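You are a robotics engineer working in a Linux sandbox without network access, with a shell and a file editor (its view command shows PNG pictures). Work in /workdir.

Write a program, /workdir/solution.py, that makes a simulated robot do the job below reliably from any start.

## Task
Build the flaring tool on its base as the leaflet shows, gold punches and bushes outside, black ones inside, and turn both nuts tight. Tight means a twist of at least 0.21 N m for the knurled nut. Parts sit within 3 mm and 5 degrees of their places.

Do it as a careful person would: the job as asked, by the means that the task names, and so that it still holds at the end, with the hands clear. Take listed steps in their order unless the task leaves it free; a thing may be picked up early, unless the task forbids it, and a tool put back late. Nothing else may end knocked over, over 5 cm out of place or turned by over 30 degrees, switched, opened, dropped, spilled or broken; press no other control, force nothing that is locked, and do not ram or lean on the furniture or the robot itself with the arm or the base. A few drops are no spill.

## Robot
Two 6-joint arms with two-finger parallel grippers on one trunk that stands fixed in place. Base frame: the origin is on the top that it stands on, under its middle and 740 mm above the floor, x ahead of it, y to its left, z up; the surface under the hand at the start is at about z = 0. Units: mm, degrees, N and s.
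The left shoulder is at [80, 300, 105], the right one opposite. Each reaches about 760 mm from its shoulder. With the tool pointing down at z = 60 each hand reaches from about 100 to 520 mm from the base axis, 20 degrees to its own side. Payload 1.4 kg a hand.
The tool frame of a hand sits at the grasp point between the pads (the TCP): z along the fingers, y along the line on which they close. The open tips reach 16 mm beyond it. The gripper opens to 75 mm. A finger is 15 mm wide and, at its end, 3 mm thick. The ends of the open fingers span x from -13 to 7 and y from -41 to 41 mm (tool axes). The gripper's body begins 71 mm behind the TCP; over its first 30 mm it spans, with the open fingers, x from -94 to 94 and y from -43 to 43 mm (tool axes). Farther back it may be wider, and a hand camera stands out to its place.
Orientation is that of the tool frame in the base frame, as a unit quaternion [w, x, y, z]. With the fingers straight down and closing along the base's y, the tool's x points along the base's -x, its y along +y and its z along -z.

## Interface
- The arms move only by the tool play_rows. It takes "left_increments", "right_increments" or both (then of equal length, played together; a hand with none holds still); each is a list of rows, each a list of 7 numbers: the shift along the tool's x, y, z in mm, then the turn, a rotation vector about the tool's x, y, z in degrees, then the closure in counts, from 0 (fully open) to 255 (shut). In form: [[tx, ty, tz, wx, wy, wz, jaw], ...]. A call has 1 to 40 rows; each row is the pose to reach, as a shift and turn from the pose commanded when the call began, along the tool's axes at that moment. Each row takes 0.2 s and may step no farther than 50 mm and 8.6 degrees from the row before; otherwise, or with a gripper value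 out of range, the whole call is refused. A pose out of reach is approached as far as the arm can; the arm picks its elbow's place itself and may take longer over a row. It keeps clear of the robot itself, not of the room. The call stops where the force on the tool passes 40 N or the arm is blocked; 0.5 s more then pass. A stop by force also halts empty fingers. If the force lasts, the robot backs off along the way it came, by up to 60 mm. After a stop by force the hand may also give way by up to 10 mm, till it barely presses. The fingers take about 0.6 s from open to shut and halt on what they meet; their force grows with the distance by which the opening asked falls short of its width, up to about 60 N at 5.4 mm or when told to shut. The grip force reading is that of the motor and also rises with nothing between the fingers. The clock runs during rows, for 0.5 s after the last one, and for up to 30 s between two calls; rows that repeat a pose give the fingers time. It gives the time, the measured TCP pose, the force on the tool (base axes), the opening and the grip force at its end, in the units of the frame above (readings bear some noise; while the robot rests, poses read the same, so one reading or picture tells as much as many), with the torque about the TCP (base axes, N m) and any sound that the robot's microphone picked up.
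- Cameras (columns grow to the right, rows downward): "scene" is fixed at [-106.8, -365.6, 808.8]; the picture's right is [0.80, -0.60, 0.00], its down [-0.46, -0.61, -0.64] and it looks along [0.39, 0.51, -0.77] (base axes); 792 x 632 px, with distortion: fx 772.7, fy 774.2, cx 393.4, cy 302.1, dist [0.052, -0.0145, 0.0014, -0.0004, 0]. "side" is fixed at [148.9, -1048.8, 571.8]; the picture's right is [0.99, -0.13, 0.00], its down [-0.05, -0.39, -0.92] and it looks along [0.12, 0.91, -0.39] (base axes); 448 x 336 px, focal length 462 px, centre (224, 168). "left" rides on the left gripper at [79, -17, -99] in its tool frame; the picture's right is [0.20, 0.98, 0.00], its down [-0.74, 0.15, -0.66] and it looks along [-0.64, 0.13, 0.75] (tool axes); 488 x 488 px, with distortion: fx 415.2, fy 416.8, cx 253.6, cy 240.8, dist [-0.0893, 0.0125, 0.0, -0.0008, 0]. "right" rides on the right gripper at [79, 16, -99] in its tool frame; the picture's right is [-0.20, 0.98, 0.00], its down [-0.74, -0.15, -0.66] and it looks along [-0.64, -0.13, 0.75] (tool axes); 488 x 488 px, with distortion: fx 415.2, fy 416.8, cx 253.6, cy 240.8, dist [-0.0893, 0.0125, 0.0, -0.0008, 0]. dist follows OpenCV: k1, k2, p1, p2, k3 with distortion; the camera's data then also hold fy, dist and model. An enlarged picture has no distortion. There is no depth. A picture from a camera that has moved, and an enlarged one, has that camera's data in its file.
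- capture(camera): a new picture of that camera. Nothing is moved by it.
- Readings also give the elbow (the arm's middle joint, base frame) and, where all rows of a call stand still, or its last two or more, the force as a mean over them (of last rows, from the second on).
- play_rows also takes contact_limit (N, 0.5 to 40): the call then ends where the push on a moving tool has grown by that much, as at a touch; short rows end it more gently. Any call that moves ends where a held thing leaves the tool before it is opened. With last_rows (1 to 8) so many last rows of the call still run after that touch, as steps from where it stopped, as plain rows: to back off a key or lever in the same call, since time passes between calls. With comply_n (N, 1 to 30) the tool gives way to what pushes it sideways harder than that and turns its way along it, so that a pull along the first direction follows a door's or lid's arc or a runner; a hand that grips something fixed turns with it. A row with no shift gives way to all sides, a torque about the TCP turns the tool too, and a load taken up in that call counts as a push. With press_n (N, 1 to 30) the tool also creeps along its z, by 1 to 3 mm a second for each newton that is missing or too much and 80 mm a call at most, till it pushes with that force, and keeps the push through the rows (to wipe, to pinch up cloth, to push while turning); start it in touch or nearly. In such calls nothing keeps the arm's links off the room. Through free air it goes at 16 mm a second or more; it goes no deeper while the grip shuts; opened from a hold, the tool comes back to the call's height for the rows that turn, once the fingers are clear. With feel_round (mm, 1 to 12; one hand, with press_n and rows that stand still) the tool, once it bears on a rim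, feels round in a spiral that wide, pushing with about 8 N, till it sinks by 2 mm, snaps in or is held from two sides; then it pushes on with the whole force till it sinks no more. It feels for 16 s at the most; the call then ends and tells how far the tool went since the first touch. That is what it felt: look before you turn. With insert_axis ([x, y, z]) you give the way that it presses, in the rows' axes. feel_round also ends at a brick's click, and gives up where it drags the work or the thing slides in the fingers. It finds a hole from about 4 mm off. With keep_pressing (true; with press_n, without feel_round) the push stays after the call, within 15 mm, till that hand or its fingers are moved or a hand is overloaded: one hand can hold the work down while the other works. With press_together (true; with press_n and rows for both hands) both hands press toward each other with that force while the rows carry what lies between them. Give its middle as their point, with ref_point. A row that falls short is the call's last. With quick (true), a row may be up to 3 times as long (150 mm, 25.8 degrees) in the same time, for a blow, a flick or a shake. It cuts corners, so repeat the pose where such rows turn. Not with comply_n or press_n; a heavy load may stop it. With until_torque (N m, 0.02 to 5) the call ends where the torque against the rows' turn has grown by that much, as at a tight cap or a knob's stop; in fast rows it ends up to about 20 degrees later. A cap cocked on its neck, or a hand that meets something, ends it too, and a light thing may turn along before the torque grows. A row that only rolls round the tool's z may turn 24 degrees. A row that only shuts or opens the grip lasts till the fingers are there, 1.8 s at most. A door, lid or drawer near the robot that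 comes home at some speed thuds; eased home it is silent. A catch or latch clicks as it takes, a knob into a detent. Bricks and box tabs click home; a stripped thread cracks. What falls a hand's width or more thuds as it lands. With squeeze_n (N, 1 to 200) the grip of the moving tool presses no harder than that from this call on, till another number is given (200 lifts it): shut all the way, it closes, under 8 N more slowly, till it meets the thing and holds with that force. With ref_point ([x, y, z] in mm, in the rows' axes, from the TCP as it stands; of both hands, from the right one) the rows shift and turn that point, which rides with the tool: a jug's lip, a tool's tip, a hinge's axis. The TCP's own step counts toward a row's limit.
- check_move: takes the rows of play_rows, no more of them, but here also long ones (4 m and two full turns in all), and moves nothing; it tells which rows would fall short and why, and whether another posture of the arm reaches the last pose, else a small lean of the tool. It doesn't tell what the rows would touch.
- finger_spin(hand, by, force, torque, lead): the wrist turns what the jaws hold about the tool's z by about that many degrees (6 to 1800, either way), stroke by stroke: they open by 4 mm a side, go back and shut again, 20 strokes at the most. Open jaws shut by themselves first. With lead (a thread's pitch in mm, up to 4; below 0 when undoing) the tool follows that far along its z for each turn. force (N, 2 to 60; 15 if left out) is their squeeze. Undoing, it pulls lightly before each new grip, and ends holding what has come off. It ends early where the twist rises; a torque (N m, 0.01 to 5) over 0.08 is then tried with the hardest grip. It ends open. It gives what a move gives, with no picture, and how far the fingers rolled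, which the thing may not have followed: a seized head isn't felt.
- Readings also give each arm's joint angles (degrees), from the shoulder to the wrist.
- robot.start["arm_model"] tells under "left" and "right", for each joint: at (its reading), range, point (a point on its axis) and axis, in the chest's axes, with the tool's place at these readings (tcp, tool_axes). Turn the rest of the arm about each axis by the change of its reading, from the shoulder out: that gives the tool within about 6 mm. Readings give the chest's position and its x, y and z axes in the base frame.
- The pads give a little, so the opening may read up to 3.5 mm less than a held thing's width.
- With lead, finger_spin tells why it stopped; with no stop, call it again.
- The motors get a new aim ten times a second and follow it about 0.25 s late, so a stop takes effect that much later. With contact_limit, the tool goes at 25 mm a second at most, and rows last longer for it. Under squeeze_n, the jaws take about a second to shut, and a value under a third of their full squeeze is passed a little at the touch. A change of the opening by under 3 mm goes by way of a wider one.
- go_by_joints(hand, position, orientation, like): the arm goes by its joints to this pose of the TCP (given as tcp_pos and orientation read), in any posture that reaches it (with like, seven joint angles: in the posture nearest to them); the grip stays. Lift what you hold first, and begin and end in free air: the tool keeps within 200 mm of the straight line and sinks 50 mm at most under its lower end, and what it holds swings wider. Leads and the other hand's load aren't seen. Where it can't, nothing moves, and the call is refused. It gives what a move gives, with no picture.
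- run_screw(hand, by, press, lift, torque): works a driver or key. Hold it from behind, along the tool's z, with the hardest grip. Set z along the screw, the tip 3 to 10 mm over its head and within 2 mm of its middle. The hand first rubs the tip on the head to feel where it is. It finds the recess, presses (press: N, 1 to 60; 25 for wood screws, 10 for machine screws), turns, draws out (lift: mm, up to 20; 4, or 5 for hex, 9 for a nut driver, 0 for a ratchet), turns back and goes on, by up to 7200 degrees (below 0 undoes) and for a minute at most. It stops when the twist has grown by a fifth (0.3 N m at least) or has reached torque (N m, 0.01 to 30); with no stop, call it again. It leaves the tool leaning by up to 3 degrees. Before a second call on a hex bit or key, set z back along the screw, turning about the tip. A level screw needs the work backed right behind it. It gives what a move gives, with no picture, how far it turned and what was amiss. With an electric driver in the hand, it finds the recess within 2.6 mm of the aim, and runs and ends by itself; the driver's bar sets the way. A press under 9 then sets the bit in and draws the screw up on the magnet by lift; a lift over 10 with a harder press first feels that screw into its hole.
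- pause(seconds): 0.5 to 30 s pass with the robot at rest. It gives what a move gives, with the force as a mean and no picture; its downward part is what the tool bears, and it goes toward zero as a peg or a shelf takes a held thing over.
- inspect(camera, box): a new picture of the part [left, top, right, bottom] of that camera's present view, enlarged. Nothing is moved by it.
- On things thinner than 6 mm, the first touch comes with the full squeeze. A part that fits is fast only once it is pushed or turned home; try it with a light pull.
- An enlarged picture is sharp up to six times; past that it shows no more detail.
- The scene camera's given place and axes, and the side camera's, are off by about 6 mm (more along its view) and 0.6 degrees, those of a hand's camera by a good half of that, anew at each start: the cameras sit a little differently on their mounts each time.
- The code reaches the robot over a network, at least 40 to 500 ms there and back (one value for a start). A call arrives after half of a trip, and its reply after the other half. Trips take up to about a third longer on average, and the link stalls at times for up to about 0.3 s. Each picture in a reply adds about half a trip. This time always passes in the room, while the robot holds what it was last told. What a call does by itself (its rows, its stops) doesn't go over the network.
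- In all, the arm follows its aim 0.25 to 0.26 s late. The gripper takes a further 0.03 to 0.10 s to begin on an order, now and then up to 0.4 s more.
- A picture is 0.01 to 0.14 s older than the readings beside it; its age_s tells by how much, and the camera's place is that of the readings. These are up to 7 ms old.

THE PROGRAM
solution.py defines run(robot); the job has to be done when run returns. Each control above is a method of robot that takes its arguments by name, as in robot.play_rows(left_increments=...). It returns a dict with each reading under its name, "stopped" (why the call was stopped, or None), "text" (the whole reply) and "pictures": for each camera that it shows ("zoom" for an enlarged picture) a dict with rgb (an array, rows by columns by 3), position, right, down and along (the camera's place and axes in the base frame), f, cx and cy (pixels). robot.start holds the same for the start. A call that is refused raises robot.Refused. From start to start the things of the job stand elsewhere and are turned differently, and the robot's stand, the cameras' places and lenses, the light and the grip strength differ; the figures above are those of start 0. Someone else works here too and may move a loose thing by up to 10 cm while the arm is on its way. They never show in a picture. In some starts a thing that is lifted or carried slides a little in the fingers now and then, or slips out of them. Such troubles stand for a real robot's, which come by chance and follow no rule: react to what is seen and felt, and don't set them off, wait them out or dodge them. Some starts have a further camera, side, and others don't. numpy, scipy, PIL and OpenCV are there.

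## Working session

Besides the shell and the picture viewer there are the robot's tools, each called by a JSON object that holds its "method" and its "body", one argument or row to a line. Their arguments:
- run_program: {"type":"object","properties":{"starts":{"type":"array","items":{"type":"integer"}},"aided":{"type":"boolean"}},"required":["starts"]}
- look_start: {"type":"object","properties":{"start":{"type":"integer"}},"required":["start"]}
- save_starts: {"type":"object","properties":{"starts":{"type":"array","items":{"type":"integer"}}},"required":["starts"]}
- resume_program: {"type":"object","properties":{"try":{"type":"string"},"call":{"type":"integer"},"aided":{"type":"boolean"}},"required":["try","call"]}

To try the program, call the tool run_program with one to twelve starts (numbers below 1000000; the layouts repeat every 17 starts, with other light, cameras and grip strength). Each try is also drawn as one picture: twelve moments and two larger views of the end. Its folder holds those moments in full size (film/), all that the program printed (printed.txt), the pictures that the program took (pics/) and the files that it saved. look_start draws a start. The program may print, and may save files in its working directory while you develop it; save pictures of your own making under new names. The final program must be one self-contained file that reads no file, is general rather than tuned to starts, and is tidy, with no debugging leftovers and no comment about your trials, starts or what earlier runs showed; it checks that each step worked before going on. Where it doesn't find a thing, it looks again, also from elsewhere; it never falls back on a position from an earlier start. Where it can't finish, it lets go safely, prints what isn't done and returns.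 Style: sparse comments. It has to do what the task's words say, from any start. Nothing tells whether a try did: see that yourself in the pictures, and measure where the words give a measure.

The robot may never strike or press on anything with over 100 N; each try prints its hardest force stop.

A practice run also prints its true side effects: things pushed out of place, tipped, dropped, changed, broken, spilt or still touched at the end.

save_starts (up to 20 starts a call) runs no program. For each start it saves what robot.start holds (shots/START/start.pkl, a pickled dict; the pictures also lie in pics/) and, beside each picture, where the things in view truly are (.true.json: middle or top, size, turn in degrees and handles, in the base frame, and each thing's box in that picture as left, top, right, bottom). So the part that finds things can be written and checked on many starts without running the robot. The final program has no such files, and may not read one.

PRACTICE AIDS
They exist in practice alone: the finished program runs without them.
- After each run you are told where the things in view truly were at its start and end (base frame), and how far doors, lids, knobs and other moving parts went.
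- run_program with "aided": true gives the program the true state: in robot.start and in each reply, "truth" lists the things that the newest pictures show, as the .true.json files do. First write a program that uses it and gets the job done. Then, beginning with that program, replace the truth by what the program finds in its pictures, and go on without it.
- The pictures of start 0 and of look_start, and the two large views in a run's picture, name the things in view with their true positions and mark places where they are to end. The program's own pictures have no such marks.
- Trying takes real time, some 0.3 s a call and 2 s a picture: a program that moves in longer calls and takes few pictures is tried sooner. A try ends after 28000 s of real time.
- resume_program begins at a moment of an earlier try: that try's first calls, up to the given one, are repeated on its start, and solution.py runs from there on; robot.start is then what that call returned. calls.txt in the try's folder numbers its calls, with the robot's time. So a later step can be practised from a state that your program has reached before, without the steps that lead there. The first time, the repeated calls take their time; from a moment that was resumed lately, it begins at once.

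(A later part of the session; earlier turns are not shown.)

```bash
cd /workdir; cat src/l_skills.py src/m_main.py dev/devrun.py
```

```text
from k_moves import *


# ---------------------------------------------------------------- picking and placing

DITHERS = [(0, 0), (0, 0), (1.5, 0), (-1.5, 0), (0, 1.2), (0, -1.2), (3, 0), (-3, 0)]
PITCH = np.array([0.0, 1.0, 0.0])


def see_held(bench, arm):
    """Measures how the part sits between the fingers; tells whether it has shifted much."""
    thing, before = arm.held, arm.grasp
    if arm.width < 2:
        raise Trouble("the %s has slipped out" % thing.shape.name)
    thing.T = arm.pose @ arm.grasp
    view = arm.look_at(thing)
    thing.T, view.mask, fits = view.tool @ arm.grasp, 0 * view.mask, []
    for spread, search, most in (((1.5, 0.3, 0.8, 0.7, 2, 0.7), 5, 3), ((6, 0.4, 4, 1, 8, 1), 18, 30)):
        fits.append(Fit(view, [thing], spread, arm.hand_solids(view.tool) + bench.room(), view.tool[:3, :3], 1.5, search,
                        spins(PITCH, most, 3)))
        if fits[0].support > 0.68:
            break
    fit = fits[-1] if fits[-1].support > fits[0].support + 0.08 else fits[0]
    if fit.support > 0.45:
        thing.T, arm.grasp = fit.T, inv(view.tool) @ fit.T
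    arm.load = np.c_[apply(arm.grasp, thing.shape.spheres[:, :3]), thing.shape.spheres[:, 3]]
    return norm(apply(arm.grasp, thing.shape.hull) - apply(before, thing.shape.hull), axis=1).max() > 4


def see_base(bench, arm, search=0.0, but=None):
    """How the base seems moved, seen from where the arm is."""
    group = [t for t in bench.group(bench.base) if t is not but]
    others = bench.room(*group) + (arm.held.solids() if arm.held else [])
    return Fit(arm.look(), group, (3, 3, 1, 0.3, 0.3, 1), others, reach=3, search=search, keep=2)


def check_colour(bench, view, thing):
    for family in (BUSH, PUNCH):
        if thing.shape in family.values():
            share = {s: colour_share(view, Thing(s, thing.T), bench.room(thing)) for s in family.values()}
            log('  colour', thing.shape.name, [round(v, 2) for v in share.values()])
            if max(share.values()) > share[thing.shape] + 0.3:
                thing.shape = max(share, key=share.get)
                raise Trouble("this is a %s" % thing.shape.name)


def go_above(bench, stop):
    bench.park(bench.other(stop.arm))
    if not stop.arm.held:
        stop.arm.jaw = jaw_counts(stop.width)
    bench.go(stop.arm, stop.arm.solve(shift(z=stop.rise) @ stop.tool), hold=3)


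def close_on(arm, shape, width, **options):
    arm.set_jaws(0, **options)
    arm.play([arm.aim] * 2)
    log('  grip', arm.width)
    if abs(arm.width - shape.width + 1.5) > 3.5:
        arm.set_jaws(width, squeeze_n=200)
        raise Trouble("the jaws did not close on the %s" % shape.name)


def pick(bench, thing, stop):
    arm, shape, tool = stop.arm, thing.shape, stop.tool
    go_above(bench, stop)
    spread = (5, 5, 0.7, 0.7, 0.7, 4) if shape.round else (1.5, 1.5, 1.5, 0.4, 0.4, 0.6)
    for search, height in ((12 if shape.round else 5, 22), (4, 1)):
        view = bench.tinted(arm.look_at(thing, search + 8), arm.name, False)
        fit = Fit(view, [thing], spread, bench.room(thing), search=search, tries=spins(UP, 12 * lies(shape, thing.T), 4))
        if fit.support < 0.45 and (height > 1 or seen_share(view, thing, bench.room(thing)) > 0.5):
            forget(bench, thing)
            raise Trouble("the %s is not where it was" % shape.name)
        thing.T, tool = fit.T, fit.move @ tool
        if height > 1:
            check_colour(bench, view, thing)
            stopped = arm.slide(shift(z=height) @ tool, 14)
        else:
            stopped = arm.slide(shift(z=height) @ tool, 5, contact_limit=16)
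        if stopped and arm.pose[2, 3] > tool[2, 3] + 3:
            raise Trouble("the fingers met something beside the %s" % shape.name)
    arm.settle(tool, 0.7, 4)
    log('  at', twist(inv(tool) @ arm.pose))
    close_on(arm, shape, stop.width)
    slip = inv(arm.pose) @ tool
    arm.held, arm.grasp = thing, shift(slip[0, 3], 0, slip[2, 3]) @ inv(stop.tool) @ stop.part
    thing.on, arm.load = arm, None
    if arm.slide(shift(z=stop.rise) @ arm.pose, 10):
        raise Trouble("the %s did not come up" % shape.name)
    see_held(bench, arm)


def stop_at(site):
    return site.best(0) or site.best(0, -0.9)


def let_go(bench, arm, stop, T, on=None):
    thing = arm.held
    arm.set_jaws(stop.width)
    arm.play([arm.aim] * 2)
    thing.T, thing.on, arm.held, arm.load = T, on, None, None
    arm.slide(shift(z=max(30, stop.rise - stop.drop)) @ arm.pose, 12)


def lay_down(bench, arm, wanted=()):
    """Sets the held part on bare table, at the wanted place if that can be done."""
    thing = arm.held
    for T in itertools.chain(wanted, free_spots(bench, thing, [arm])[:200]):
        stop = stop_at(spot_site(bench, arm, thing, arm.grasp[None], T))
        if stop:
            break
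    else:
        raise Trouble("no place to lay down the %s" % thing.shape.name)
    go_above(bench, stop)
    see_held(bench, arm)
    tool = stop.part @ inv(arm.grasp)
    arm.slide(shift(z=8) @ tool, 12)
    arm.slide(shift(z=-1.5) @ tool, 3, contact_limit=10)
    if arm.width < 2:
        raise Trouble("the %s has slipped out" % thing.shape.name)
    let_go(bench, arm, stop, shift(*((arm.pose @ arm.grasp)[:2, 3] - stop.part[:2, 3])) @ stop.part)
    thing.staged += 1
    if thing.shape.round:
        fit = Fit(arm.look_at(thing, 30), [thing], (8, 8, 0.7, 0.7, 0.7, 12), bench.room(thing), search=20,
                  tries=spins(UP, 32 * lies(thing.shape, thing.T), 4))
        if fit.support < 0.45:
            forget(bench, thing)
            raise Trouble("the %s did not stay where it was put" % thing.shape.name)
        thing.T = fit.T


def insert(bench, arm, seat, stop, dither):
    """Lowers the held part through its gates; tells whether it got home."""
    def tool(height):
        return move @ shift(z=height) @ stop.part @ inv(arm.grasp)

    def miss(height):
        return (arm.pose @ arm.grasp)[:3, 3] - (tool(height) @ arm.grasp)[:3, 3]

    fit = see_base(bench, arm, 10)
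    if fit.support < 0.4:
        raise Trouble("the base is not where it was")
    move = fit.move
    if arm.slide(tool(seat.gates[0] + 3), 4):
        return False
    arm.held.T = arm.pose @ arm.grasp
    across = unit(arm.pose[:2, 1])
    move = shift(*(dither[0] * across[::-1] * (1, -1) + dither[1] * across)) @ see_base(bench, arm, 6).move
    for gate in seat.gates:
        arm.slide(tool(gate + 3), 4, contact_limit=16)
        arm.settle(tool(gate + 2), 0.5, 4)
        log('  at gate', gate, miss(gate + 2))
        goal = max(gate - 7, stop.drop)
        arm.slide(tool(goal), 2.5, contact_limit=16)
        log('  probe', miss(goal), arm.reply[arm.name + '_contact_force'])
        if miss(goal)[2] > min(3.5, 0.6 * (gate - goal)):
            return False
    for wiggle in ((0, 0), (0.8, 0), (-0.8, 0.8), (0, -0.8)):
        arm.slide(shift(*wiggle) @ tool(stop.drop - 1), 5, contact_limit=14)
        log('  home', miss(stop.drop), arm.reply[arm.name + '_contact_force'])
        if miss(stop.drop)[2] < 2.5:
            break
        arm.slide(shift(z=2) @ arm.pose, 3)
    if norm(apply(move, bench.base.centre) - bench.base.centre) > 2.5:
        T = move @ bench.base.T
        bench.relocate(bench.base, flat(*T[:2, 3], 0, heading(T[:2, 0])))
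    return True


def see_seated(bench, arm, thing, here):
    """How far above its place on the base a part is seen, or None; the first look may be from where the hand is."""
    sights, seen = [], None
    for look in range(3):
        if look or not here:
            sights.append(bench.look_from(arm, thing.centre, (200, 240, 280), lambda s: 3 * abs(angle(s, UP) - 50) + sum(
                2 * np.maximum(60 - angle(s, earlier), 0) for earlier in sights if earlier is not None)))
        base = see_base(bench, arm, 8, but=thing)
        fit = Fit(base.view, [Thing(thing.shape, base.move @ thing.T)], (0.3, 0.3, 8, 0.5, 0.5, 0.5),
                  [s.moved(base.move) for s in solids_of(base.things)], reach=2, search=20)
        if fit.support > 0.5 and fit.covariance[2, 2] < 1 and norm(fit.x[:2]) < 1.5:
            seen = fit.x[2]
            if abs(seen) < 2:
                break
    return seen


def fit_in(bench, arm, seat):
    thing, name = arm.held, seat.shape.name
    for dither in DITHERS:
        stop = stop_at(seat_site(bench, arm, thing, arm.grasp[None], seat))
        if stop is None:
            raise Trouble("the %s cannot be fitted as it is held" % name)
        log('  place', stop.cost, stop.drop, arm.solve(stop.tool))
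        go_above(bench, stop)
        if not see_held(bench, arm):
            if insert(bench, arm, seat, stop, dither):
                break
            arm.slide(shift(z=(shift(z=stop.rise) @ stop.tool)[2, 3] - arm.pose[2, 3]) @ arm.pose, 6)
    else:
        raise Trouble("the %s does not go in" % name)
    let_go(bench, arm, stop, bench.base.T @ seat.T, bench.base)
    height = see_seated(bench, arm, thing, True)
    if height is None:
        forget(bench, thing)
        raise Trouble("the %s is not in its place" % name)
    if height > 2.5:
        thing.T, thing.on = shift(z=height) @ thing.T, None
        raise Trouble("the %s has not gone home" % name)
    seat.thing = thing


def drag(bench, stop, pull, way):
    """Slides the base over the table by one of its posts."""
    arm = stop.arm
    go_above(bench, stop)
    fit = see_base(bench, arm, 12)
    tool = fit.move @ stop.tool
    if fit.support < 0.45 or arm.slide(tool, 5, contact_limit=16):
        raise Trouble("the base is not where it was")
    close_on(arm, GUIDE, stop.width, squeeze_n=25)
    arm.slide(pull @ arm.pose, 7)
    log('  dragged', (arm.pose - pull @ tool)[:3, 3], arm.reply[arm.name + '_contact_force'])
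    share = norm((arm.pose - tool)[:2, 3]) / norm(pull[:2, 3])
    bench.relocate(bench.base, way[round(min(share, 1) * (len(way) - 1))])
    arm.set_jaws(stop.width + 10, squeeze_n=200)
    arm.slide(shift(z=stop.rise) @ arm.pose, 10)
    if not look_over(bench, bench.base, 30):
        raise Trouble("the base is not where it was drawn to")


TWIST = 0.45


def tighten(bench, nut):
    """Turns a nut down stroke by stroke until two strokes running end at once against its twist."""
    def grip(angle=0.0):
        return shift(*nut.T[:2, 3], nut.T[2, 3] - 0.5) @ turn(2, yaw - angle) @ inv(NUT_HOLD)

    def arc(start, end, lead):
        return arm.solve(np.array([shift(z=-lead * a / 360) @ grip(a)
                                   for a in np.linspace(start, end, int(abs(end - start) / 4) + 2)[1:]]))

    arm, yaw, span = plan_strokes(bench, nut.centre)
    if span < 30:
        raise Trouble("no arm can turn this nut")
    bench.park(bench.other(arm))
    arm.jaw, stops = jaw_counts(NUT.width + 12), 0
    bench.go(arm, arm.solve(shift(z=18) @ grip()), hold=3)
    for _ in range(int(4000 / span) + 4):
        view = arm.look_at(nut)
        view.mask[:] = 0
        fit = Fit(view, [nut], (1.5, 1.5, 2, 0.3, 0.3, 0.1), arm.hand_solids(view.tool) + bench.room(nut), search=6)
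        if fit.support < 0.4:
            raise Trouble("the nut is not where it was")
        nut.T = shift(*fit.T[:3, 3])
        near_end = nut.T[2, 3] < NUT_END + 3
        arm.slide(grip(), 4)
        arm.settle(grip(), 1.0, 2)
        close_on(arm, NUT, NUT.width + 12)
        moment = arm.reply[arm.name + "_moment"][2]
        stopped = arm.follow(arc(0, span, 1.5), hold=0, degrees=2.5 if stops else 4 if near_end else 7.6, until_torque=TWIST)
        turned = (yaw - heading((arm.pose @ NUT_HOLD)[:2, 0]) + 30) % 360 - 30
        moment = arm.reply[arm.name + "_moment"][2] - moment
        log('  stroke', nut.T[:3, 3], round(turned), round(moment, 2), stopped)
        stops = stops + 1 if stopped and (turned < 40 or not stops) else int(bool(stopped))
        arm.set_jaws(NUT.width + 12)
        arm.follow(arc(turned, 0, 0), hold=2)
        if stops > 1 and near_end:
            arm.slide(shift(z=25) @ grip(), 8)
            return
    raise Trouble("the nut does not get tight")
from l_skills import *


# ---------------------------------------------------------------- the job

def withdraw(bench, arm):
    """Lifts a hand clear and leaves it empty."""
    arm.play([arm.aim] * 3)
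    if arm.held and arm.width < 2:
        arm.held.T = arm.pose @ arm.grasp
        bench.things.remove(arm.held)
        bench.hints.append(arm.held.centre * (1, 1, 0))
        arm.held = arm.load = None
    if not arm.held and arm.jaw == 255:
        arm.set_jaws(arm.width + 12, squeeze_n=200)
    ups = shift(z=np.arange(0, 120, 8)) @ arm.pose
    ups = ups[:max(1, np.cumprod(arm.slack(arm.solve(ups)) > 0).sum())]
    clear = arm.gaps(arm.solve(ups), bench.airspace(arm), arm.width, arm.load) > 8
    if not clear[0]:
        arm.slide(ups[clear.argmax() if clear.any() else -1], 8)
    if arm.held:
        see_held(bench, arm)
        lay_down(bench, arm)


def find_again(bench, view, thing):
    """Checks where the base or the parts block is, and follows it if it has been moved."""
    group = bench.group(thing)
    for search, spin in ((6, 0), (130, 45)):
        fit = Fit(view, group, (search, search, 1, 0.1, 0.1, 1 + spin), bench.room(*group), reach=4, search=search,
                  tries=spins(UP, spin, 3))
        if fit.support > 0.55:
            if norm(fit.x) > 4:
                bench.relocate(thing, flat(*fit.T[:2, 3], 0, heading(fit.T[:2, 0])))
                look_over(bench, thing)
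            return
    look_over(bench, thing, 30)


def recover(bench, seats):
    """Empties the hands and finds out anew where everything is."""
    for arm in bench.arms:
        withdraw(bench, arm)
    if bench.surveyed:
        views = overview(bench)
        for thing in (bench.base, bench.board):
            find_again(bench, views[0], thing)
        for seat in seats:
            if not seat.thing and seat.shape in missing(bench):
                thing = Thing(seat.shape, bench.base.T @ seat.T, bench.base)
                height = see_seated(bench, bench.nearer(thing.centre), thing, False)
                if height is not None and abs(height) < 2:
                    seat.thing = thing
                    bench.things.append(thing)
        if missing(bench) not in ([], [RACK]):
            search(bench, *views)


def carry(bench, thing, stop, goal):
    log('==', thing.shape.name, stop.arm.name, thing.centre, 'seat' if isinstance(goal, Seat) else goal[:3, 3], round(stop.cost), twist(inv(stop.tool) @ stop.part @ shift(z=thing.shape.grip) @ DOWN))
    pick(bench, thing, stop)
    if isinstance(goal, Seat):
        fit_in(bench, stop.arm, goal)
    else:
        lay_down(bench, stop.arm, [goal])


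def check_plate(bench, thing):
    if thing.shape in PLATES and not look_over(bench, thing):
        forget(bench, thing)
        raise Trouble("the %s is not where it was" % thing.shape.name)


def bring_near(bench):
    """Slides the base to where the arms can work on it, after clearing its way."""
    for _ in range(10):
        plan = awkwardness(bench, bench.base.T) > 45 and plan_drag(bench)
        if not plan:
            return
        stop, pull, ways, blockers = plan
        checkpoint(bench)
        if blockers:
            check_plate(bench, blockers[0])
            _, stop, T = plan_aside(bench, blockers[0], avoid=[Thing(BASE, way).solids()[0] for way in ways[::3]])
            if not stop:
                raise Trouble("the %s is in the way of the base" % blockers[0].shape.name)
            carry(bench, blockers[0], stop, T)
        else:
            log('== drag', stop.arm.name, pull[:2, 3], twist(bench.base.T), twist(ways[9]), twist(ways[-1]))
            drag(bench, stop, pull, ways[10:])
            log('   now', twist(bench.base.T))


def fill(bench, seats):
    for _ in range(5 * len(seats)):
        empty = [seat for seat in seats if not seat.thing]
        if not empty:
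            return
        parts = [thing for seat in empty for thing in bench.loose(seat.shape)]
        if not parts:
            raise Trouble("cannot find the %s" % empty[0].shape.name)
        checkpoint(bench)
        check_plate(bench, parts[0])
        carry(bench, *plan_step(bench, empty))
    if not all(seat.thing for seat in seats):
        raise Trouble("the %s does not get to its place" % seats[0].shape.name)


def persist(bench, job, seats=()):
    """Does a job; after a setback it takes stock and tries again."""
    for bench.setbacks in range(10):
        try:
            if bench.setbacks:
                recover(bench, seats)
            return job()
        except (Trouble, bench.robot.Refused) as trouble:
            print("Setback:", trouble)
            log('SETBACK', trouble)
    raise Trouble("too many setbacks")


def leave(bench):
    for arm, action in itertools.product(bench.arms, (functools.partial(withdraw, bench), bench.park)):
        try:
            action(arm)
        except (Trouble, bench.robot.Refused) as trouble:
            print("While leaving:", trouble)


def run(robot):
    bench, tight = Bench(robot), []
    steps = bench.steps = assembly_steps()
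    bench = resumed(bench); steps = bench.steps
    try:
        persist(bench, lambda: bench.surveyed or survey(bench))
        persist(bench, lambda: bring_near(bench))
        for seats in steps:
            persist(bench, lambda: fill(bench, seats), seats)
        for seat in steps[-1]:
            checkpoint(bench)
            persist(bench, lambda: tighten(bench, seat.thing))
            tight.append(seat)
        print("Done: the tool is built and both nuts are tight.")
    except Trouble as trouble:
        undone = [seat.shape.name for seats in steps for seat in seats if not seat.thing]
        print("Not done (%s). Not fitted: %s. Nuts not tight: %d." % (trouble, ", ".join(undone) or "none", 2 - len(tight)))
    finally:
        leave(bench)
"""dev only: logging of fits and moves, truth seeding"""
import sys,os,time,traceback; sys.path[:0]=['/workdir/dev','/workdir/src']
from truth import *
import c_vision
from draw import draw
np.set_printoptions(linewidth=200,suppress=True,precision=1)
LOG=open('log.txt','a'); T0=time.time(); N=[0]; ROBOT=[None]
def log(*a): print('%4d %4d'%(time.time()-T0,ROBOT[0].t if ROBOT[0] else 0),*a,file=LOG,flush=True)
class Spy:
    def __init__(s,r): s.r=r; s.start=r.start; s.Refused=r.Refused; s.t=0; s.n=int(os.environ.get('N0',0)); ROBOT[0]=s; s.views=[]
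    def __getattr__(s,k):
        f=getattr(s.r,k)
        def g(**kw):
            o=f(**kw); s.n+=1; s.t=o.get('time_s',s.t)
            if o.get('stopped'): log('   STOP',k,s.n,o['stopped'])
            if k=='finger_spin' or 'sound' in o.get('text','').lower() or any(w in o.get('text','') for w in('click','thud','crack','slid','left the','out of reach','short')): log('   TEXT',s.n,' | '.join(l for l in o['text'].split('\n') if not l.startswith(('left_','right_','chest','time_s')))[:400],o.get('left_joint angles'),o.get('right_joint angles'))
            return o
        return g
PEND=[]
def flush_pics():
    views=[]
    for f in PEND:
        if not any(f.view.rgb is v.rgb for v in views): views.append(f.view)
    for v in views:
        os.makedirs('fits',exist_ok=True); n=getattr(v,'number',0)
        cv2.imwrite('fits/%04d.jpg'%n,draw(v,PEND,1.5 if v.size[0]<600 else 1,mask=False),[1,85])
        d={k:x for k,x in vars(v).items() if k not in('tone','fields','shades','arm','rgb','mask')}
        with open('fits/%04d.pkl'%n,'wb') as o: _P(o).dump((d,cv2.imencode('.png',v.rgb)[1],[f.args for f in PEND if f.view.rgb is v.rgb]))
    PEND.clear()
def load_fits(f):
    d,png,args=load(f); v=c_vision.View.__new__(c_vision.View); vars(v).update(d); v.rgb=cv2.imdecode(png,1)
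    v.tone=cv2.GaussianBlur(16*np.sqrt(v.rgb.astype(np.float32)+8),(0,0),0.7); v.mask=cv2.imdecode(args[0][0],0); return v,[a[1:] for a in args]
_init=c_vision.Fit.__init__; _vinit=c_vision.View.__init__
def vinit(s,*a,**k):
    flush_pics(); _vinit(s,*a,**k); s.number=ROBOT[0].n if ROBOT[0] else 0
def init(s,view,things,*a,**k):
    if not QUIET[0]: s.args=(cv2.imencode('.png',view.mask)[1],[Thing(t.shape,t.T) for t in things],a,k)
    _init(s,view,things,*a,**k)
    if not QUIET[0]:
        if PEND and PEND[-1].view.rgb is not view.rgb: flush_pics()
        PEND.append(s)
        log('   fit#%d %-13s sup %.2f sc %.2f n %d'%(getattr(view,'number',0),getattr(things[0].shape,'name','tips'),s.support,s.score,s.count),s.x,np.sqrt(np.diag(s.covariance))[:3].round(2))
QUIET=[False]
c_vision.Fit.__init__=init; c_vision.View.__init__=vinit
def start_number(): return int(os.getcwd().split('start')[-1].split('_')[0])
import builtins; builtins.log=log
def seed(bench):
    from b_shapes import BOARD,BASE,RACK,Thing,BOARD_STOCK
    L=layout(start_number()); B=board_pose(L)
    bench.board=Thing(BOARD,B); bench.base=Thing(BASE,base_pose(L)); bench.things=[bench.board,bench.base]
    bench.things+=[Thing(sh,B@shift(x,y,z),bench.board) for sh,x,y,z in BOARD_STOCK]
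    for t in L:
        sh=NAMES[t['name']]
        if sh in (DOWEL,DIE_PLATE,PUNCH_PLATE,BACKING_PLATE): bench.things.append(Thing(sh,flat(*t['centre'],t['yaw'])@shift(z=-sh.hi[2]/2)))
        if sh is BACKING_PLATE:
            for s in (-1,1):
                T=flat(*t['centre'][:2],0,t['yaw'])@shift(y=90*s)
                if T[0,3]<t['centre'][0]: bench.things.append(Thing(RACK,T@turn(2,90)))
    bench.walls=[box((600,-400,0),(900,500,300)),box((-300,max(B[1,3]+340,500),0),(900,1200,900))]
import b_shapes
SHAPES={s.name:s for s in list(vars(b_shapes).values())+list(b_shapes.BUSH.values())+list(b_shapes.PUNCH.values()) if isinstance(s,b_shapes.Shape)}
class _P(pickle.Pickler):
    def persistent_id(s,o):
        if isinstance(o,b_shapes.Shape): return o.name
        if isinstance(o,Spy): return 'robot'
class _U(pickle.Unpickler):
    def persistent_load(s,k): return ROBOT[0] if k=='robot' else SHAPES[k]
def save(o,name=None):
    os.makedirs('state',exist_ok=True)
    with open(name or 'state/%d.pkl'%ROBOT[0].n,'wb') as f: _P(f).dump(o)
def load(f): return _U(open(f,'rb')).load()
RESUME=[None]
def checkpoint(bench): flush_pics(); save(bench); log('checkpoint',ROBOT[0].n)
def resumed(bench):
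    if RESUME[0]:
        b=load(RESUME[0]); b.steps=getattr(b,'steps',bench.steps); return b
    return bench
builtins.checkpoint=checkpoint; builtins.resumed=resumed
```

```bash
cd /workdir; ls runs | tail -20; for s in 48 36 35 37 42; do echo == $s; grep -n "checkpoint\|stroke\|SETBACK\|^.\{10\}==" runs/029_start$s/log.txt | awk '/backing/{f=1} f' | head -32 | cut -c1-170; done
```

```text
027_start24
027_start25
027_start26
027_start27
027_start28
027_start29
028_start17
028_start21
028_start23
028_start26
028_start30
028_start31
028_start32
028_start33
029_start34
029_start35
029_start36
029_start37
029_start42
029_start48
== 48
910:1198 1307 == backing plate right [ 488.3 -358.3   27.3] seat 4 [ 0.  0.  7.  0. 20. -0.]
927:1243 1349 checkpoint 988
928:1244 1349 == nut left [445.8 194.   43. ] seat 3 [ 0.  0.  7.  0. 10. -0.]
943:1275 1383 checkpoint 1015
944:1275 1383 == nut left [452.  349.8  43. ] seat 3 [ 0.  0.  7. -0. 10.  0.]
959:1302 1411 checkpoint 1040
962:1332 1426   stroke [148.3   9.9 110.7] 239 0.1 None
965:1364 1446   stroke [147.5   9.9 110. ] 239 0.02 None
968:1399 1466   stroke [147.9   9.9 108.9] 239 0.08 None
971:1434 1486   stroke [147.8   9.8 108.2] 240 0.06 None
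974:1468 1507   stroke [147.1   9.6 107.2] 239 0.08 None
977:1502 1525   stroke [147.7   9.9 106. ] 239 0.07 None
980:1554 1552   stroke [147.5   9.5 104.8] 239 0.06 None
983:1626 1578   stroke [147.4  10.1 104.3] 239 0.09 None
986:1685 1605   stroke [147.5   9.7 103. ] 239 0.02 None
989:1746 1632   stroke [148.1  10.2 102.1] 240 0.02 None
992:1819 1658   stroke [147.5   9.8 101.4] 239 0.06 None
996:1874 1679   stroke [148.1  10.4 100.2] 151 -0.04 stopped in row 40 (left hand): the torque grew by the amount asked; the commanded pose is now the measured one
1000:1891 1690   stroke [147.3  10.2  99.3] 1 0.0 stopped in row 4 (left hand): the torque grew by the amount asked; the commanded pose is now the measured one
1001:1895 1694 checkpoint 1148
1004:1932 1709   stroke [281.5  96.2 113.6] 240 0.12 None
1007:1973 1730   stroke [280.9  95.7 114.1] 240 0.06 None
1010:2011 1750   stroke [280.6  96.  114.1] 240 0.07 None
1013:2052 1770   stroke [280.3  96.1 113.9] 240 0.04 None
1016:2096 1792   stroke [281.2  95.8 114.5] 240 0.05 None
1019:2140 1812   stroke [280.8  96.  114. ] 239 0.07 None
1022:2182 1833   stroke [280.9  96.1 114. ] 239 0.07 None
1025:2221 1853   stroke [280.6  96.2 113.9] 240 0.08 None
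1028:2259 1873   stroke [281.1  95.5 114. ] 240 0.11 None
1031:2301 1894   stroke [280.9  96.  114.1] 240 0.07 None
1034:2354 1916   stroke [280.1  96.5 114. ] 239 0.11 None
1037:2394 1936   stroke [281.   95.4 114.1] 239 0.04 None
== 36
649:1329 1489 == backing plate right [ 546.8 -226.4   27.1] seat 4 [ 0.  -0.   7.  10.  10.  -0.9]
666:1394 1548 checkpoint 873
667:1395 1548 == nut left [476.9 342.2  43. ] seat 2 [-0.  0. 11. -0. 20. -0.]
682:1431 1589 checkpoint 897
683:1432 1589 == nut left [454.7 496.6  43. ] seat 3 [ 0. -0. 11.  0. 20.  0.]
698:1475 1630 checkpoint 923
701:1513 1650   stroke [149.   38.3 110.2] 240 0.21 None
704:1549 1672   stroke [148.6  38.3 109.5] 240 0.06 None
707:1584 1694   stroke [149.6  38.1 108.4] 239 0.04 None
710:1632 1717   stroke [148.6  38.3 107.6] 239 0.17 None
713:1676 1740   stroke [148.7  38.1 106.5] 239 0.08 None
716:1715 1762   stroke [149.6  38.4 105.5] 240 -0.03 None
719:1779 1791   stroke [148.6  38.4 104.5] 239 0.14 None
722:1865 1820   stroke [148.5  38.2 103.6] 240 0.07 None
725:1937 1848   stroke [149.   38.1 102.4] 239 0.07 None
728:2002 1876   stroke [149.   38.2 101.5] 239 0.0 None
731:2072 1906   stroke [148.8  38.2 100.6] 239 0.09 None
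735:2141 1934   stroke [148.6  38.   99.7] 158 0.1 stopped in row 4 (left hand): the torque grew by the amount asked; the commanded pose is now the measured one
739:2171 1951   stroke [148.9  38.2  99. ] 6 0.03 stopped in row 5 (left hand): the torque grew by the amount asked; the commanded pose is now the measured one
740:2178 1957 checkpoint 1030
743:2223 1973   stroke [288.7 114.9 113.4] 240 0.09 None
746:2272 1995   stroke [288.9 114.7 113.9] 240 0.11 None
749:2322 2017   stroke [288.1 114.1 113.4] 239 0.07 None
752:2386 2040   stroke [288.3 113.9 113.8] 239 0.05 None
755:2438 2062   stroke [288.4 114.4 113.6] 239 0.05 None
758:2483 2086   stroke [288.2 114.2 113.9] 239 0.1 None
761:2529 2109   stroke [288.  113.7 113.9] 239 0.06 None
764:2581 2133   stroke [288.1 114.1 113.9] 240 0.03 None
767:2627 2155   stroke [288.  113.9 113.5] 239 0.07 None
770:2674 2176   stroke [287.9 114.  113.6] 239 0.12 None
773:2739 2198   stroke [288.  114.  113.9] 239 0.04 None
776:2811 2220   stroke [288.3 114.  113.6] 239 0.02 None
== 35
666:1082 1190 == backing plate right [ 395.6 -468.2   26.1] seat 3 [  0.   -0.   10.5  -0.  -10.    0. ]
683:1126 1231 checkpoint 910
684:1126 1231 == nut left [473.9  54.   43. ] seat 3 [-0. -0. 11.  0. 20.  0.]
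699:1161 1270 checkpoint 940
700:1161 1270 == nut left [473.3 210.   43. ] seat 2 [-0.  0. 11.  0. 25. -0.]
715:1193 1303 checkpoint 969
718:1228 1326   stroke [149.  -61.6 111.9] 240 0.13 None
721:1262 1346   stroke [149.9 -62.2 110.8] 240 0.05 None
724:1294 1365   stroke [149.8 -62.  110. ] 240 0.17 None
727:1327 1385   stroke [149.7 -62.1 109. ] 240 0.09 None
730:1358 1403   stroke [150.  -62.4 108. ] 240 0.13 None
733:1391 1423   stroke [149.9 -62.4 106.9] 239 0.13 None
736:1428 1443   stroke [150.1 -62.2 106. ] 239 0.1 None
739:1490 1468   stroke [150.1 -62.3 104.9] 239 0.1 None
742:1548 1494   stroke [149.7 -62.3 103.8] 239 0.04 None
745:1605 1519   stroke [149.9 -62.2 102.8] 240 0.16 None
748:1676 1545   stroke [150.  -62.  101.9] 240 0.09 None
751:1745 1571   stroke [150.  -62.1 100.9] 240 0.14 None
755:1795 1591   stroke [149.9 -62.4 100. ] 143 0.05 stopped in row 39 (right hand): the torque grew by the amount asked; the commanded pose is now the measured one
759:1816 1601   stroke [149.9 -62.2  99.3] 2 0.07 stopped in row 4 (right hand): the torque grew by the amount asked; the commanded pose is now the measured one
760:1821 1605 checkpoint 1077
763:1866 1621   stroke [306.1 -84.5 117.1] 234 0.04 None
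765:1892 1629 SETBACK the nut is not where it was
769:1922 1664 SETBACK the nut is not where it was
773:1953 1697 SETBACK the nut is not where it was
777:1980 1729 SETBACK the nut is not where it was
781:2008 1762 SETBACK the nut is not where it was
785:2036 1795 SETBACK the nut is not where it was
789:2066 1828 SETBACK the nut is not where it was
793:2095 1861 SETBACK the nut is not where it was
797:2128 1893 SETBACK the nut is not where it was
801:2156 1926 SETBACK the nut is not where it was
== 37
709:1123 1380 == backing plate right [ 452.3 -188.4   26.7] seat 3 [ 0.  0.  7.  0. 15. -0.]
726:1179 1427 checkpoint 892
727:1179 1427 == nut left [420.2 353.9  43. ] seat 2 [ 0.  0.  7.  0. 10.  0.]
742:1214 1466 checkpoint 919
743:1214 1466 == nut left [420.6 509.9  43. ] seat 3 [-0.  0.  7.  0. 10. -0.]
758:1244 1498 checkpoint 941
761:1279 1523   stroke [153.8 -34.8 112.2] 240 -0.03 None
764:1311 1545   stroke [154.3 -35.  111.2] 240 0.09 None
767:1344 1565   stroke [154.7 -35.1 110.4] 239 0.15 None
770:1377 1587   stroke [154.6 -35.2 109.6] 239 0.14 None
773:1412 1607   stroke [154.6 -35.2 108.5] 239 0.15 None
776:1450 1627   stroke [154.6 -34.9 107.2] 240 0.12 None
779:1489 1649   stroke [154.7 -35.3 106.3] 240 0.07 None
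782:1526 1669   stroke [155.  -34.9 105.6] 239 0.09 None
785:1582 1696   stroke [155.  -35.3 104.4] 240 0.1 None
788:1654 1723   stroke [154.8 -35.1 103.6] 239 0.09 None
791:1711 1750   stroke [154.9 -35.5 102.4] 240 0.01 None
795:1769 1775   stroke [154.6 -35.2 101.5] 206 0.11 stopped in row 15 (right hand): the torque grew by the amount asked; the commanded pose is now the measured one
799:1792 1789   stroke [154.8 -35.5 100.7] 1 0.09 stopped in row 4 (right hand): the torque grew by the amount asked; the commanded pose is now the measured one
800:1797 1793 checkpoint 1043
803:1846 1819   stroke [288.2  54.4 114.3] 239 0.1 None
806:1887 1840   stroke [287.8  54.6 114.6] 240 0.06 None
809:1930 1863   stroke [287.2  54.4 114.8] 239 0.08 None
812:1966 1886   stroke [287.4  54.1 114.9] 239 0.07 None
815:2008 1908   stroke [287.4  54.  114.9] 239 0.06 None
818:2051 1930   stroke [287.8  54.6 114.8] 239 0.15 None
821:2096 1952   stroke [286.8  54.  114.6] 239 0.07 None
824:2142 1974   stroke [287.2  54.2 115. ] 239 0.13 None
827:2188 1997   stroke [287.8  54.4 114.9] 239 0.08 None
830:2230 2019   stroke [287.6  54.6 114.7] 240 0.09 None
833:2269 2039   stroke [287.8  53.1 114.6] 239 0.1 None
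836:2310 2061   stroke [287.9  54.  115. ] 239 0.07 None
== 42
631:1032 1037 == backing plate right [ 471.1 -394.5   27.9] seat 3 [ -0.  -0.   7.   0. -15.   0.]
648:1081 1077 checkpoint 815
649:1081 1077 == nut left [514.6  97.2  43. ] seat 3 [ 0. -0. 11. -0. 30. -0.]
664:1114 1113 checkpoint 842
665:1114 1113 == nut left [505.2 252.9  43. ] seat 3 [ 0.  0. 11.  0. 25.  0.]
680:1144 1141 checkpoint 867
683:1180 1165   stroke [291.3 -80.9 110.9] 240 0.04 None
686:1215 1183   stroke [292.1 -81.5 110.1] 240 0.02 None
689:1252 1203   stroke [292.3 -81.5 109. ] 240 0.05 None
692:1287 1222   stroke [292.1 -81.7 108.2] 240 0.17 None
695:1322 1241   stroke [292.4 -81.6 107.2] 239 0.04 None
698:1355 1260   stroke [292.2 -81.8 106.1] 240 0.05 None
701:1390 1278   stroke [292.4 -81.8 105.2] 240 -0.08 None
704:1452 1303   stroke [292.1 -81.2 104.3] 239 0.02 None
707:1517 1328   stroke [292.4 -81.7 103.2] 239 0.04 None
710:1574 1353   stroke [292.5 -81.5 102.3] 239 -0.03 None
713:1653 1378   stroke [292.2 -81.4 101.1] 240 0.05 None
717:1699 1398   stroke [292.7 -81.3 100.1] 142 -0.02 stopped in row 39 (right hand): the torque grew by the amount asked; the commanded pose is now the measured one
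721:1715 1409   stroke [292.5 -81.6  99.6] 2 0.06 stopped in row 4 (right hand): the torque grew by the amount asked; the commanded pose is now the measured one
722:1718 1413 checkpoint 966
725:1752 1427   stroke [135.5 -41.1 115.3] 239 0.05 None
728:1793 1446   stroke [137.5 -41.9 115.7] 240 0.05 None
731:1845 1465   stroke [137.  -41.8 116. ] 240 0.05 None
734:1896 1485   stroke [137.2 -41.7 115.9] 240 0.1 None
737:1934 1504   stroke [136.8 -41.5 115.9] 240 0.12 None
740:1973 1523   stroke [136.7 -41.7 115.8] 240 0.05 None
743:2009 1543   stroke [136.6 -41.8 115.8] 240 0.12 None
746:2049 1563   stroke [136.7 -41.6 115.7] 239 0.15 None
749:2089 1583   stroke [136.8 -41.4 115.8] 240 0.08 None
752:2132 1604   stroke [137.  -41.6 116.2] 240 0.05 None
755:2171 1622   stroke [136.1 -41.4 115.8] 240 0.07 None
758:2210 1642   stroke [137.1 -41.5 115.7] 239 0.08 None
```

```bash
cd /workdir; ls runs/029_start36 runs/029_start36/film; ls viz | tail -20; cat tools/montage.py; cat tools/sub.py; nproc; free -g
```

```text
runs/029_start36:
calls.txt
film
film.png
fits
log.txt
pics
printed.txt
solution.py
state

runs/029_start36/film:
00_0s.png
01_194s.png
02_764s.png
03_1323s.png
04_2426s.png
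05_2931s.png
06_3815s.png
07_4460s.png
08_5501s.png
09_6031s.png
10_6559s.png
11_7077s.png
m1.png
m2.png
m3.png
m4.png
import sys,cv2,numpy as np
def montage(files,out,cols=2,scale=1.0,labels=None):
    ims=[cv2.imread(f) if isinstance(f,str) else f for f in files]
    ims=[cv2.resize(i,None,fx=scale,fy=scale,interpolation=cv2.INTER_CUBIC if scale>1 else cv2.INTER_AREA) for i in ims]
    h=max(i.shape[0] for i in ims);w=max(i.shape[1] for i in ims)
    rows=(len(ims)+cols-1)//cols
    M=np.zeros((rows*h,cols*w,3),np.uint8)
    for k,i in enumerate(ims):
        i=i.copy()
        lab=labels[k] if labels else (files[k][-28:] if isinstance(files[k],str) else str(k))
        cv2.putText(i,lab,(4,16),0,0.5,(0,255,255),1)
        M[k//cols*h:k//cols*h+i.shape[0],k%cols*w:k%cols*w+i.shape[1]]=i
    cv2.imwrite(out,M)
if __name__=='__main__':
    montage(sys.argv[4:],sys.argv[1],int(sys.argv[2]),float(sys.argv[3]))
def sub(f,a,b,n=1):
    f=f if f.startswith('/') else '/workdir/'+f
    s=open(f).read(); assert s.count(a)>=1,(f,a); open(f,'w').write(s.replace(a,b,n))
2
               total        used        free      shared  buff/cache   available
Mem:               3           0           3           0           0           3
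Swap:              0           0           0
```

```bash
cd /workdir; ls runs/029_start36/fits | awk -F. '$1>=860 && $1<=1040 && $2=="jpg"' | tr '\n' ' '; grep -l "stroke\|finger_spin" runs/02[0-8]*/log.txt | head -20; grep -h "stroke" runs/028_start17/log.txt | head -20 | cut -c1-200
```

```text
0873.jpg 0876.jpg 0878.jpg 0884.jpg 0886.jpg 0887.jpg 0889.jpg 0897.jpg 0899.jpg 0901.jpg 0907.jpg 0909.jpg 0910.jpg 0912.jpg 0923.jpg 0925.jpg 0933.jpg 0940.jpg 0947.jpg 0955.jpg 0963.jpg 0970.jpg 0978.jpg 0986.jpg 0994.jpg 1002.jpg 1011.jpg 1021.jpg 1032.jpg 1039.jpg runs/023_start14/log.txt
```

View /workdir/runs/029_start36/film.png

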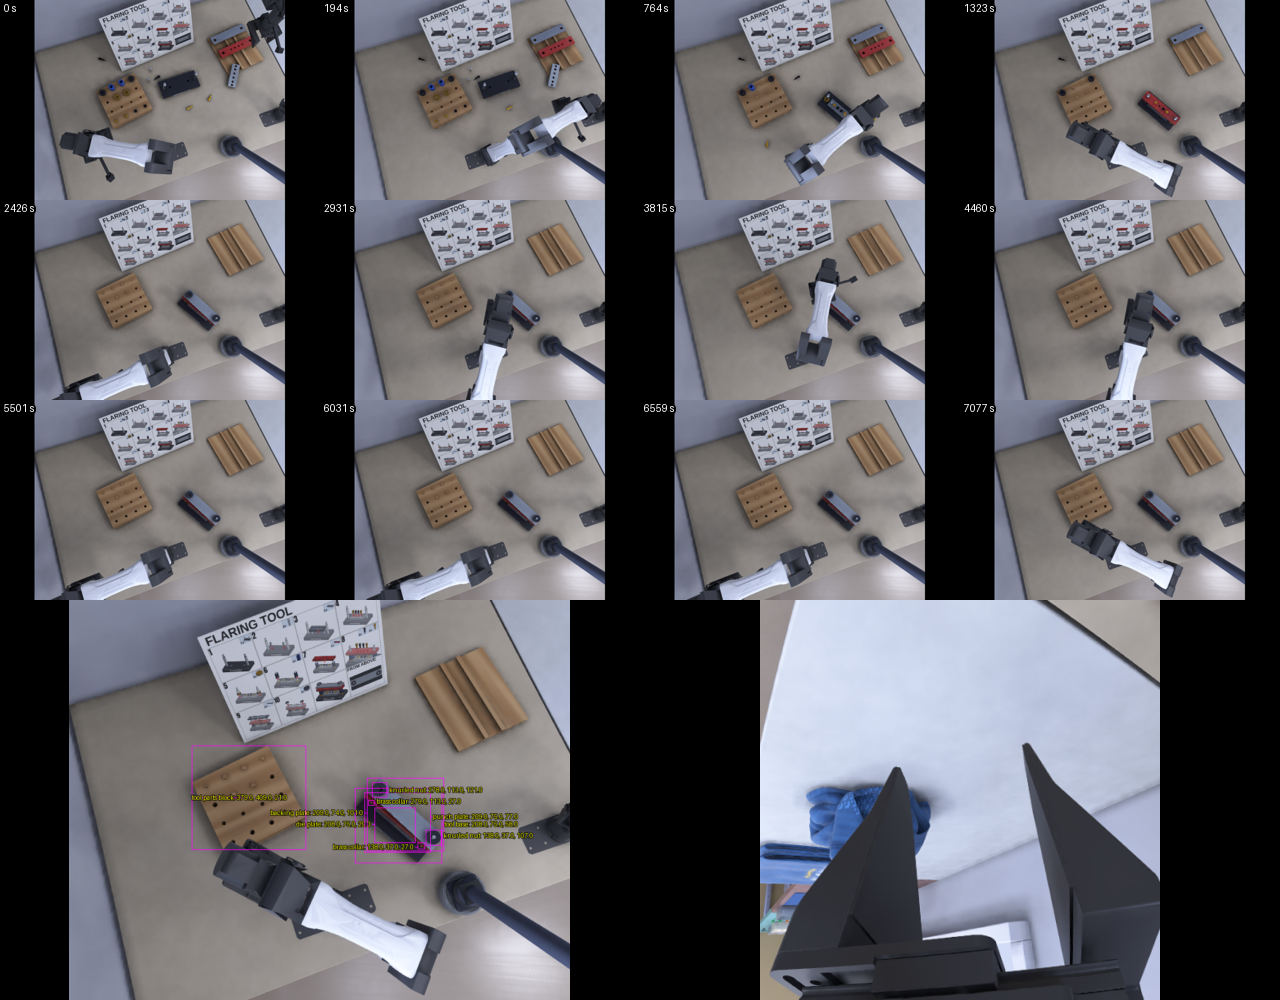

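```bash
cd /workdir; cut -c1-220 runs/023_start14/log.txt | head -70; cat runs/023_start14/printed.txt | head -20; ls runs/02[0-4]*
```

```text
 407  606    go right [-2.8  2.   0.  -0.1 -0.3  0.6] [0.6 0.7 0.8 0.1 0.1 0.1]
 408  606    fit#378 backing plate sup 0.75 sc 0.37 n 288 [-11.9  -6.3   2.6  -1.7  -1.9  -0.3] [0.8 0.8 1.2]
 409  610    go right [ 0.5  0.9 -0.6  0.1  0.3  0.8] [0.6 0.6 0.7 0.1 0.1 0.1]
 410  610    fit#380 backing plate sup 0.77 sc 0.43 n 221 [-1.   0.1  1.3 -0.   0.6 -0. ] [0.2 0.4 0.6]
 410  610 == 380 backing plate 9.4 right lean -15 at [-0.  0.  7.]
 411  614    go right [ 1.1  0.8  1.6 -0.3  0.4 -0.4] [0.6 0.6 0.7 0.1 0.1 0.1]
 412  614    fit#382 backing plate sup 0.89 sc 0.50 n 286 [ 1.1  1.8  2.5  0.2 -0.   0.2] [0.4 0.8 0.4]
 413  616    fit#384 backing plate sup 0.79 sc 0.44 n 280 [-0.3  1.3 -0.4  0.2  0.   0.2] [0.4 0.9 0.3]
 417  622   grip 43.8 [ 0.4  0.2  0.7  0.   0.2 -0.1] [ 0.4 -0.2  1.9  0.1  0.1 -0.2]
 419  624    fit#390 backing plate sup 0.80 sc 0.43 n 284 [ 0.   0.   1.1 -0.3 -0.4  0.2] [0.9 0.1 0.4]
 419  624   place 2.9582248452284063 0.0 [66.4 21.4 82.4 63.8  7.5 32.7]
 422  629    go right [ 3.5  0.3  4.5  0.5  1.1 -0.5] [0.6 0.6 0.7 0.1 0.1 0.1]
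 423  629    fit#392 backing plate sup 0.79 sc 0.43 n 286 [-0.8  0.   0.3 -0.3  0.3  0. ] [0.9 0.1 0.4]
 424  629    fit#393 base          sup 1.00 sc 0.76 n 56 [ 0.7 -1.1 -0.  -0.  -0.  -0.3] [2.5 1.6 1. ]
 428  632    fit#395 base          sup 0.92 sc 0.67 n 58 [ 0.1 -0.6 -0.  -0.   0.  -0.1] [2.1 1.4 1. ]
 436  638   at gate 23 [ 0.  -0.1 -0.7]
 440  640   probe [-0.7 -0.3 -3.4] [-1.3, -3.7, -6.6]
 452  646   at gate 5 [ 0.2 -0.5  0.2]
 456  648   probe [ 0.7  1.3 -1.7] [-2.0, -4.9, -3.8]
 459  650   home [ 0.6  1.2 -2.1] [1.0, 1.6, 1.4]
 462  652    fit#411 base          sup 0.91 sc 0.53 n 94 [ 0.   0.5  0.2 -0.1 -0.   0. ] [1.2 0.9 0.8]
 463  652    fit#411 backing plate sup 0.98 sc 0.52 n 254 [-0.2  0.3 -9.7 -0.1  0.2  0. ] [0.2 0.2 0.4]
 463  652 == 411 nut 11.1 left lean 0 at [0. 0. 7.]
 464  657    go right [2.1 0.3 0.8 0.4 0.1 0.1] [0.6 0.6 0.7 0.1 0.1 0.1]
 467  663    go left [-0.5  0.7  0.5 -0.1 -0.3 -0.3] [1.2 1.3 1.4 0.3 0.3 0.2]
 467  663    fit#414 nut           sup 0.74 sc 0.35 n 315 [-0.3  0.1  0.   0.2 -0.1  0. ] [0.1 0.2 0.3]
 469  665    fit#416 nut           sup 0.72 sc 0.35 n 463 [-0.4  0.1 -0.2 -0.1 -0.2 -0. ] [0.1 0.1 0.2]
 476  674   grip 31.0 [-0.1 -0.   0.7 -0.1 -0.1  0.1] [ 0.1  0.3  0.9 -0.1  0.2  0.1]
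 478  676    fit#424 nut           sup 0.72 sc 0.44 n 432 [-0.7 -0.1 -0.4 -0.3  0.1  0. ] [0.1 0.1 0.2]
 478  676   place 4.9675643212806335 0.0 [-34.4   5.1  98.3  77.1   0.5 -97.2]
 483  683    go left [-0.4  0.7  1.2 -0.3 -0.2  0.1] [1.  1.  1.1 0.2 0.2 0.2]
 484  683    fit#426 nut           sup 0.75 sc 0.41 n 432 [ 0.2  0.  -0.2 -0.1  0.2  0. ] [0.1 0.1 0.2]
 485  683    fit#427 base          sup 0.46 sc 0.26 n 312 [-0.9 -0.  -0.  -0.1  0.  -0. ] [0.3 0.5 0.8]
 487  686    fit#429 base          sup 0.46 sc 0.26 n 391 [-1.1 -0.  -0.  -0.1 -0.1 -0. ] [0.3 0.5 0.9]
 489  690   at gate 0 [-0.   0.3 -0.5]
 489  690 saved 432
 492  692 433 [279.9  95.7 129.3] [-34.5   4.7  99.6  76.    0.3 -97.6]
 561  723    STOP finger_spin 434 the arm has no room for the strokes
 561  723    TEXT 434 fingers rolled: 226.0 | strokes: 5 | stopped: the arm has no room for the strokes [50.6, 1.1, 0.0, 102.6, 74.3, 91.2, -115.8] [-44.0, -33.3, 0.0, 120.1, 66.7, 90.7, 0.1]
 561  723 434 [277.  95. 125.] [-51.1   1.6 103.8  75.6  -0.5 119.8] 30.7
 613  748    STOP finger_spin 436 the arm has no room for the strokes
 613  748    TEXT 436 fingers rolled: 3.0 | strokes: 3 | stopped: the arm has no room for the strokes [51.9, -0.2, 0.0, 104.4, 73.2, 91.9, -115.7] [-44.0, -33.3, 0.0, 120.1, 66.7, 90.7, 0.1]
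 613  748 436 [271.8  94.1 123.8] [-52.4   0.3 105.6  74.5  -1.1 119.7] 30.6
 663  778    STOP finger_spin 438 the grip shut on nothing
 663  778    TEXT 438 fingers rolled: 2.0 | strokes: 2 | stopped: the grip shut on nothing [52.9, -1.0, 0.0, 106.2, 73.1, 89.7, -115.5] [-44.0, -33.4, 0.0, 120.2, 66.6, 90.7, 0.1]
 663  778 438 [258.5  92.7 117.9] [-53.5  -0.5 107.2  74.5   1.  119.5] 0.0
 666  781    STOP finger_spin 440 the jaws are shut, and hold nothing
 666  781    TEXT 440 fingers rolled: 0.0 | strokes: 0 | stopped: the jaws are shut, and hold nothing [52.9, -1.0, 0.0, 106.2, 73.1, 89.7, -115.5] [-44.0, -33.4, 0.0, 120.2, 66.6, 90.7, 0.1]
 666  781 440 [258.5  92.7 117.9] [-53.5  -0.5 107.2  74.5   1.  119.5] 0.0
runs/020_start0:
calls.txt
close.pkl
film
film.png
log.txt
pics
printed.txt
solution.py
state

runs/021_start1:
calls.txt
film
film.png
log.txt
pics
printed.txt
self.pkl
solution.py

runs/022_start0:
calls.txt
film
film.png
fits
log.txt
pics
printed.txt
solution.py
state

runs/022_start14:
calls.txt
film
film.png
fits
log.txt
pics
printed.txt
solution.py
state

runs/022_start6:
calls.txt
film
film.png
fits
log.txt
pics
printed.txt
solution.py
state

runs/023_start14:
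calls.txt
film
film.png
fits
log.txt
pics
printed.txt
solution.py
state

runs/024_start14:
calls.txt
film
film.png
fits
log.txt
pics
printed.txt
solution.py
state
```

```bash
cd /workdir; python3 tools/montage.py viz/m.png 3 0.6 runs/029_start36/fits/{0886,0889,0912,0925,1002,1032}.jpg
```

```text
(no output)
```

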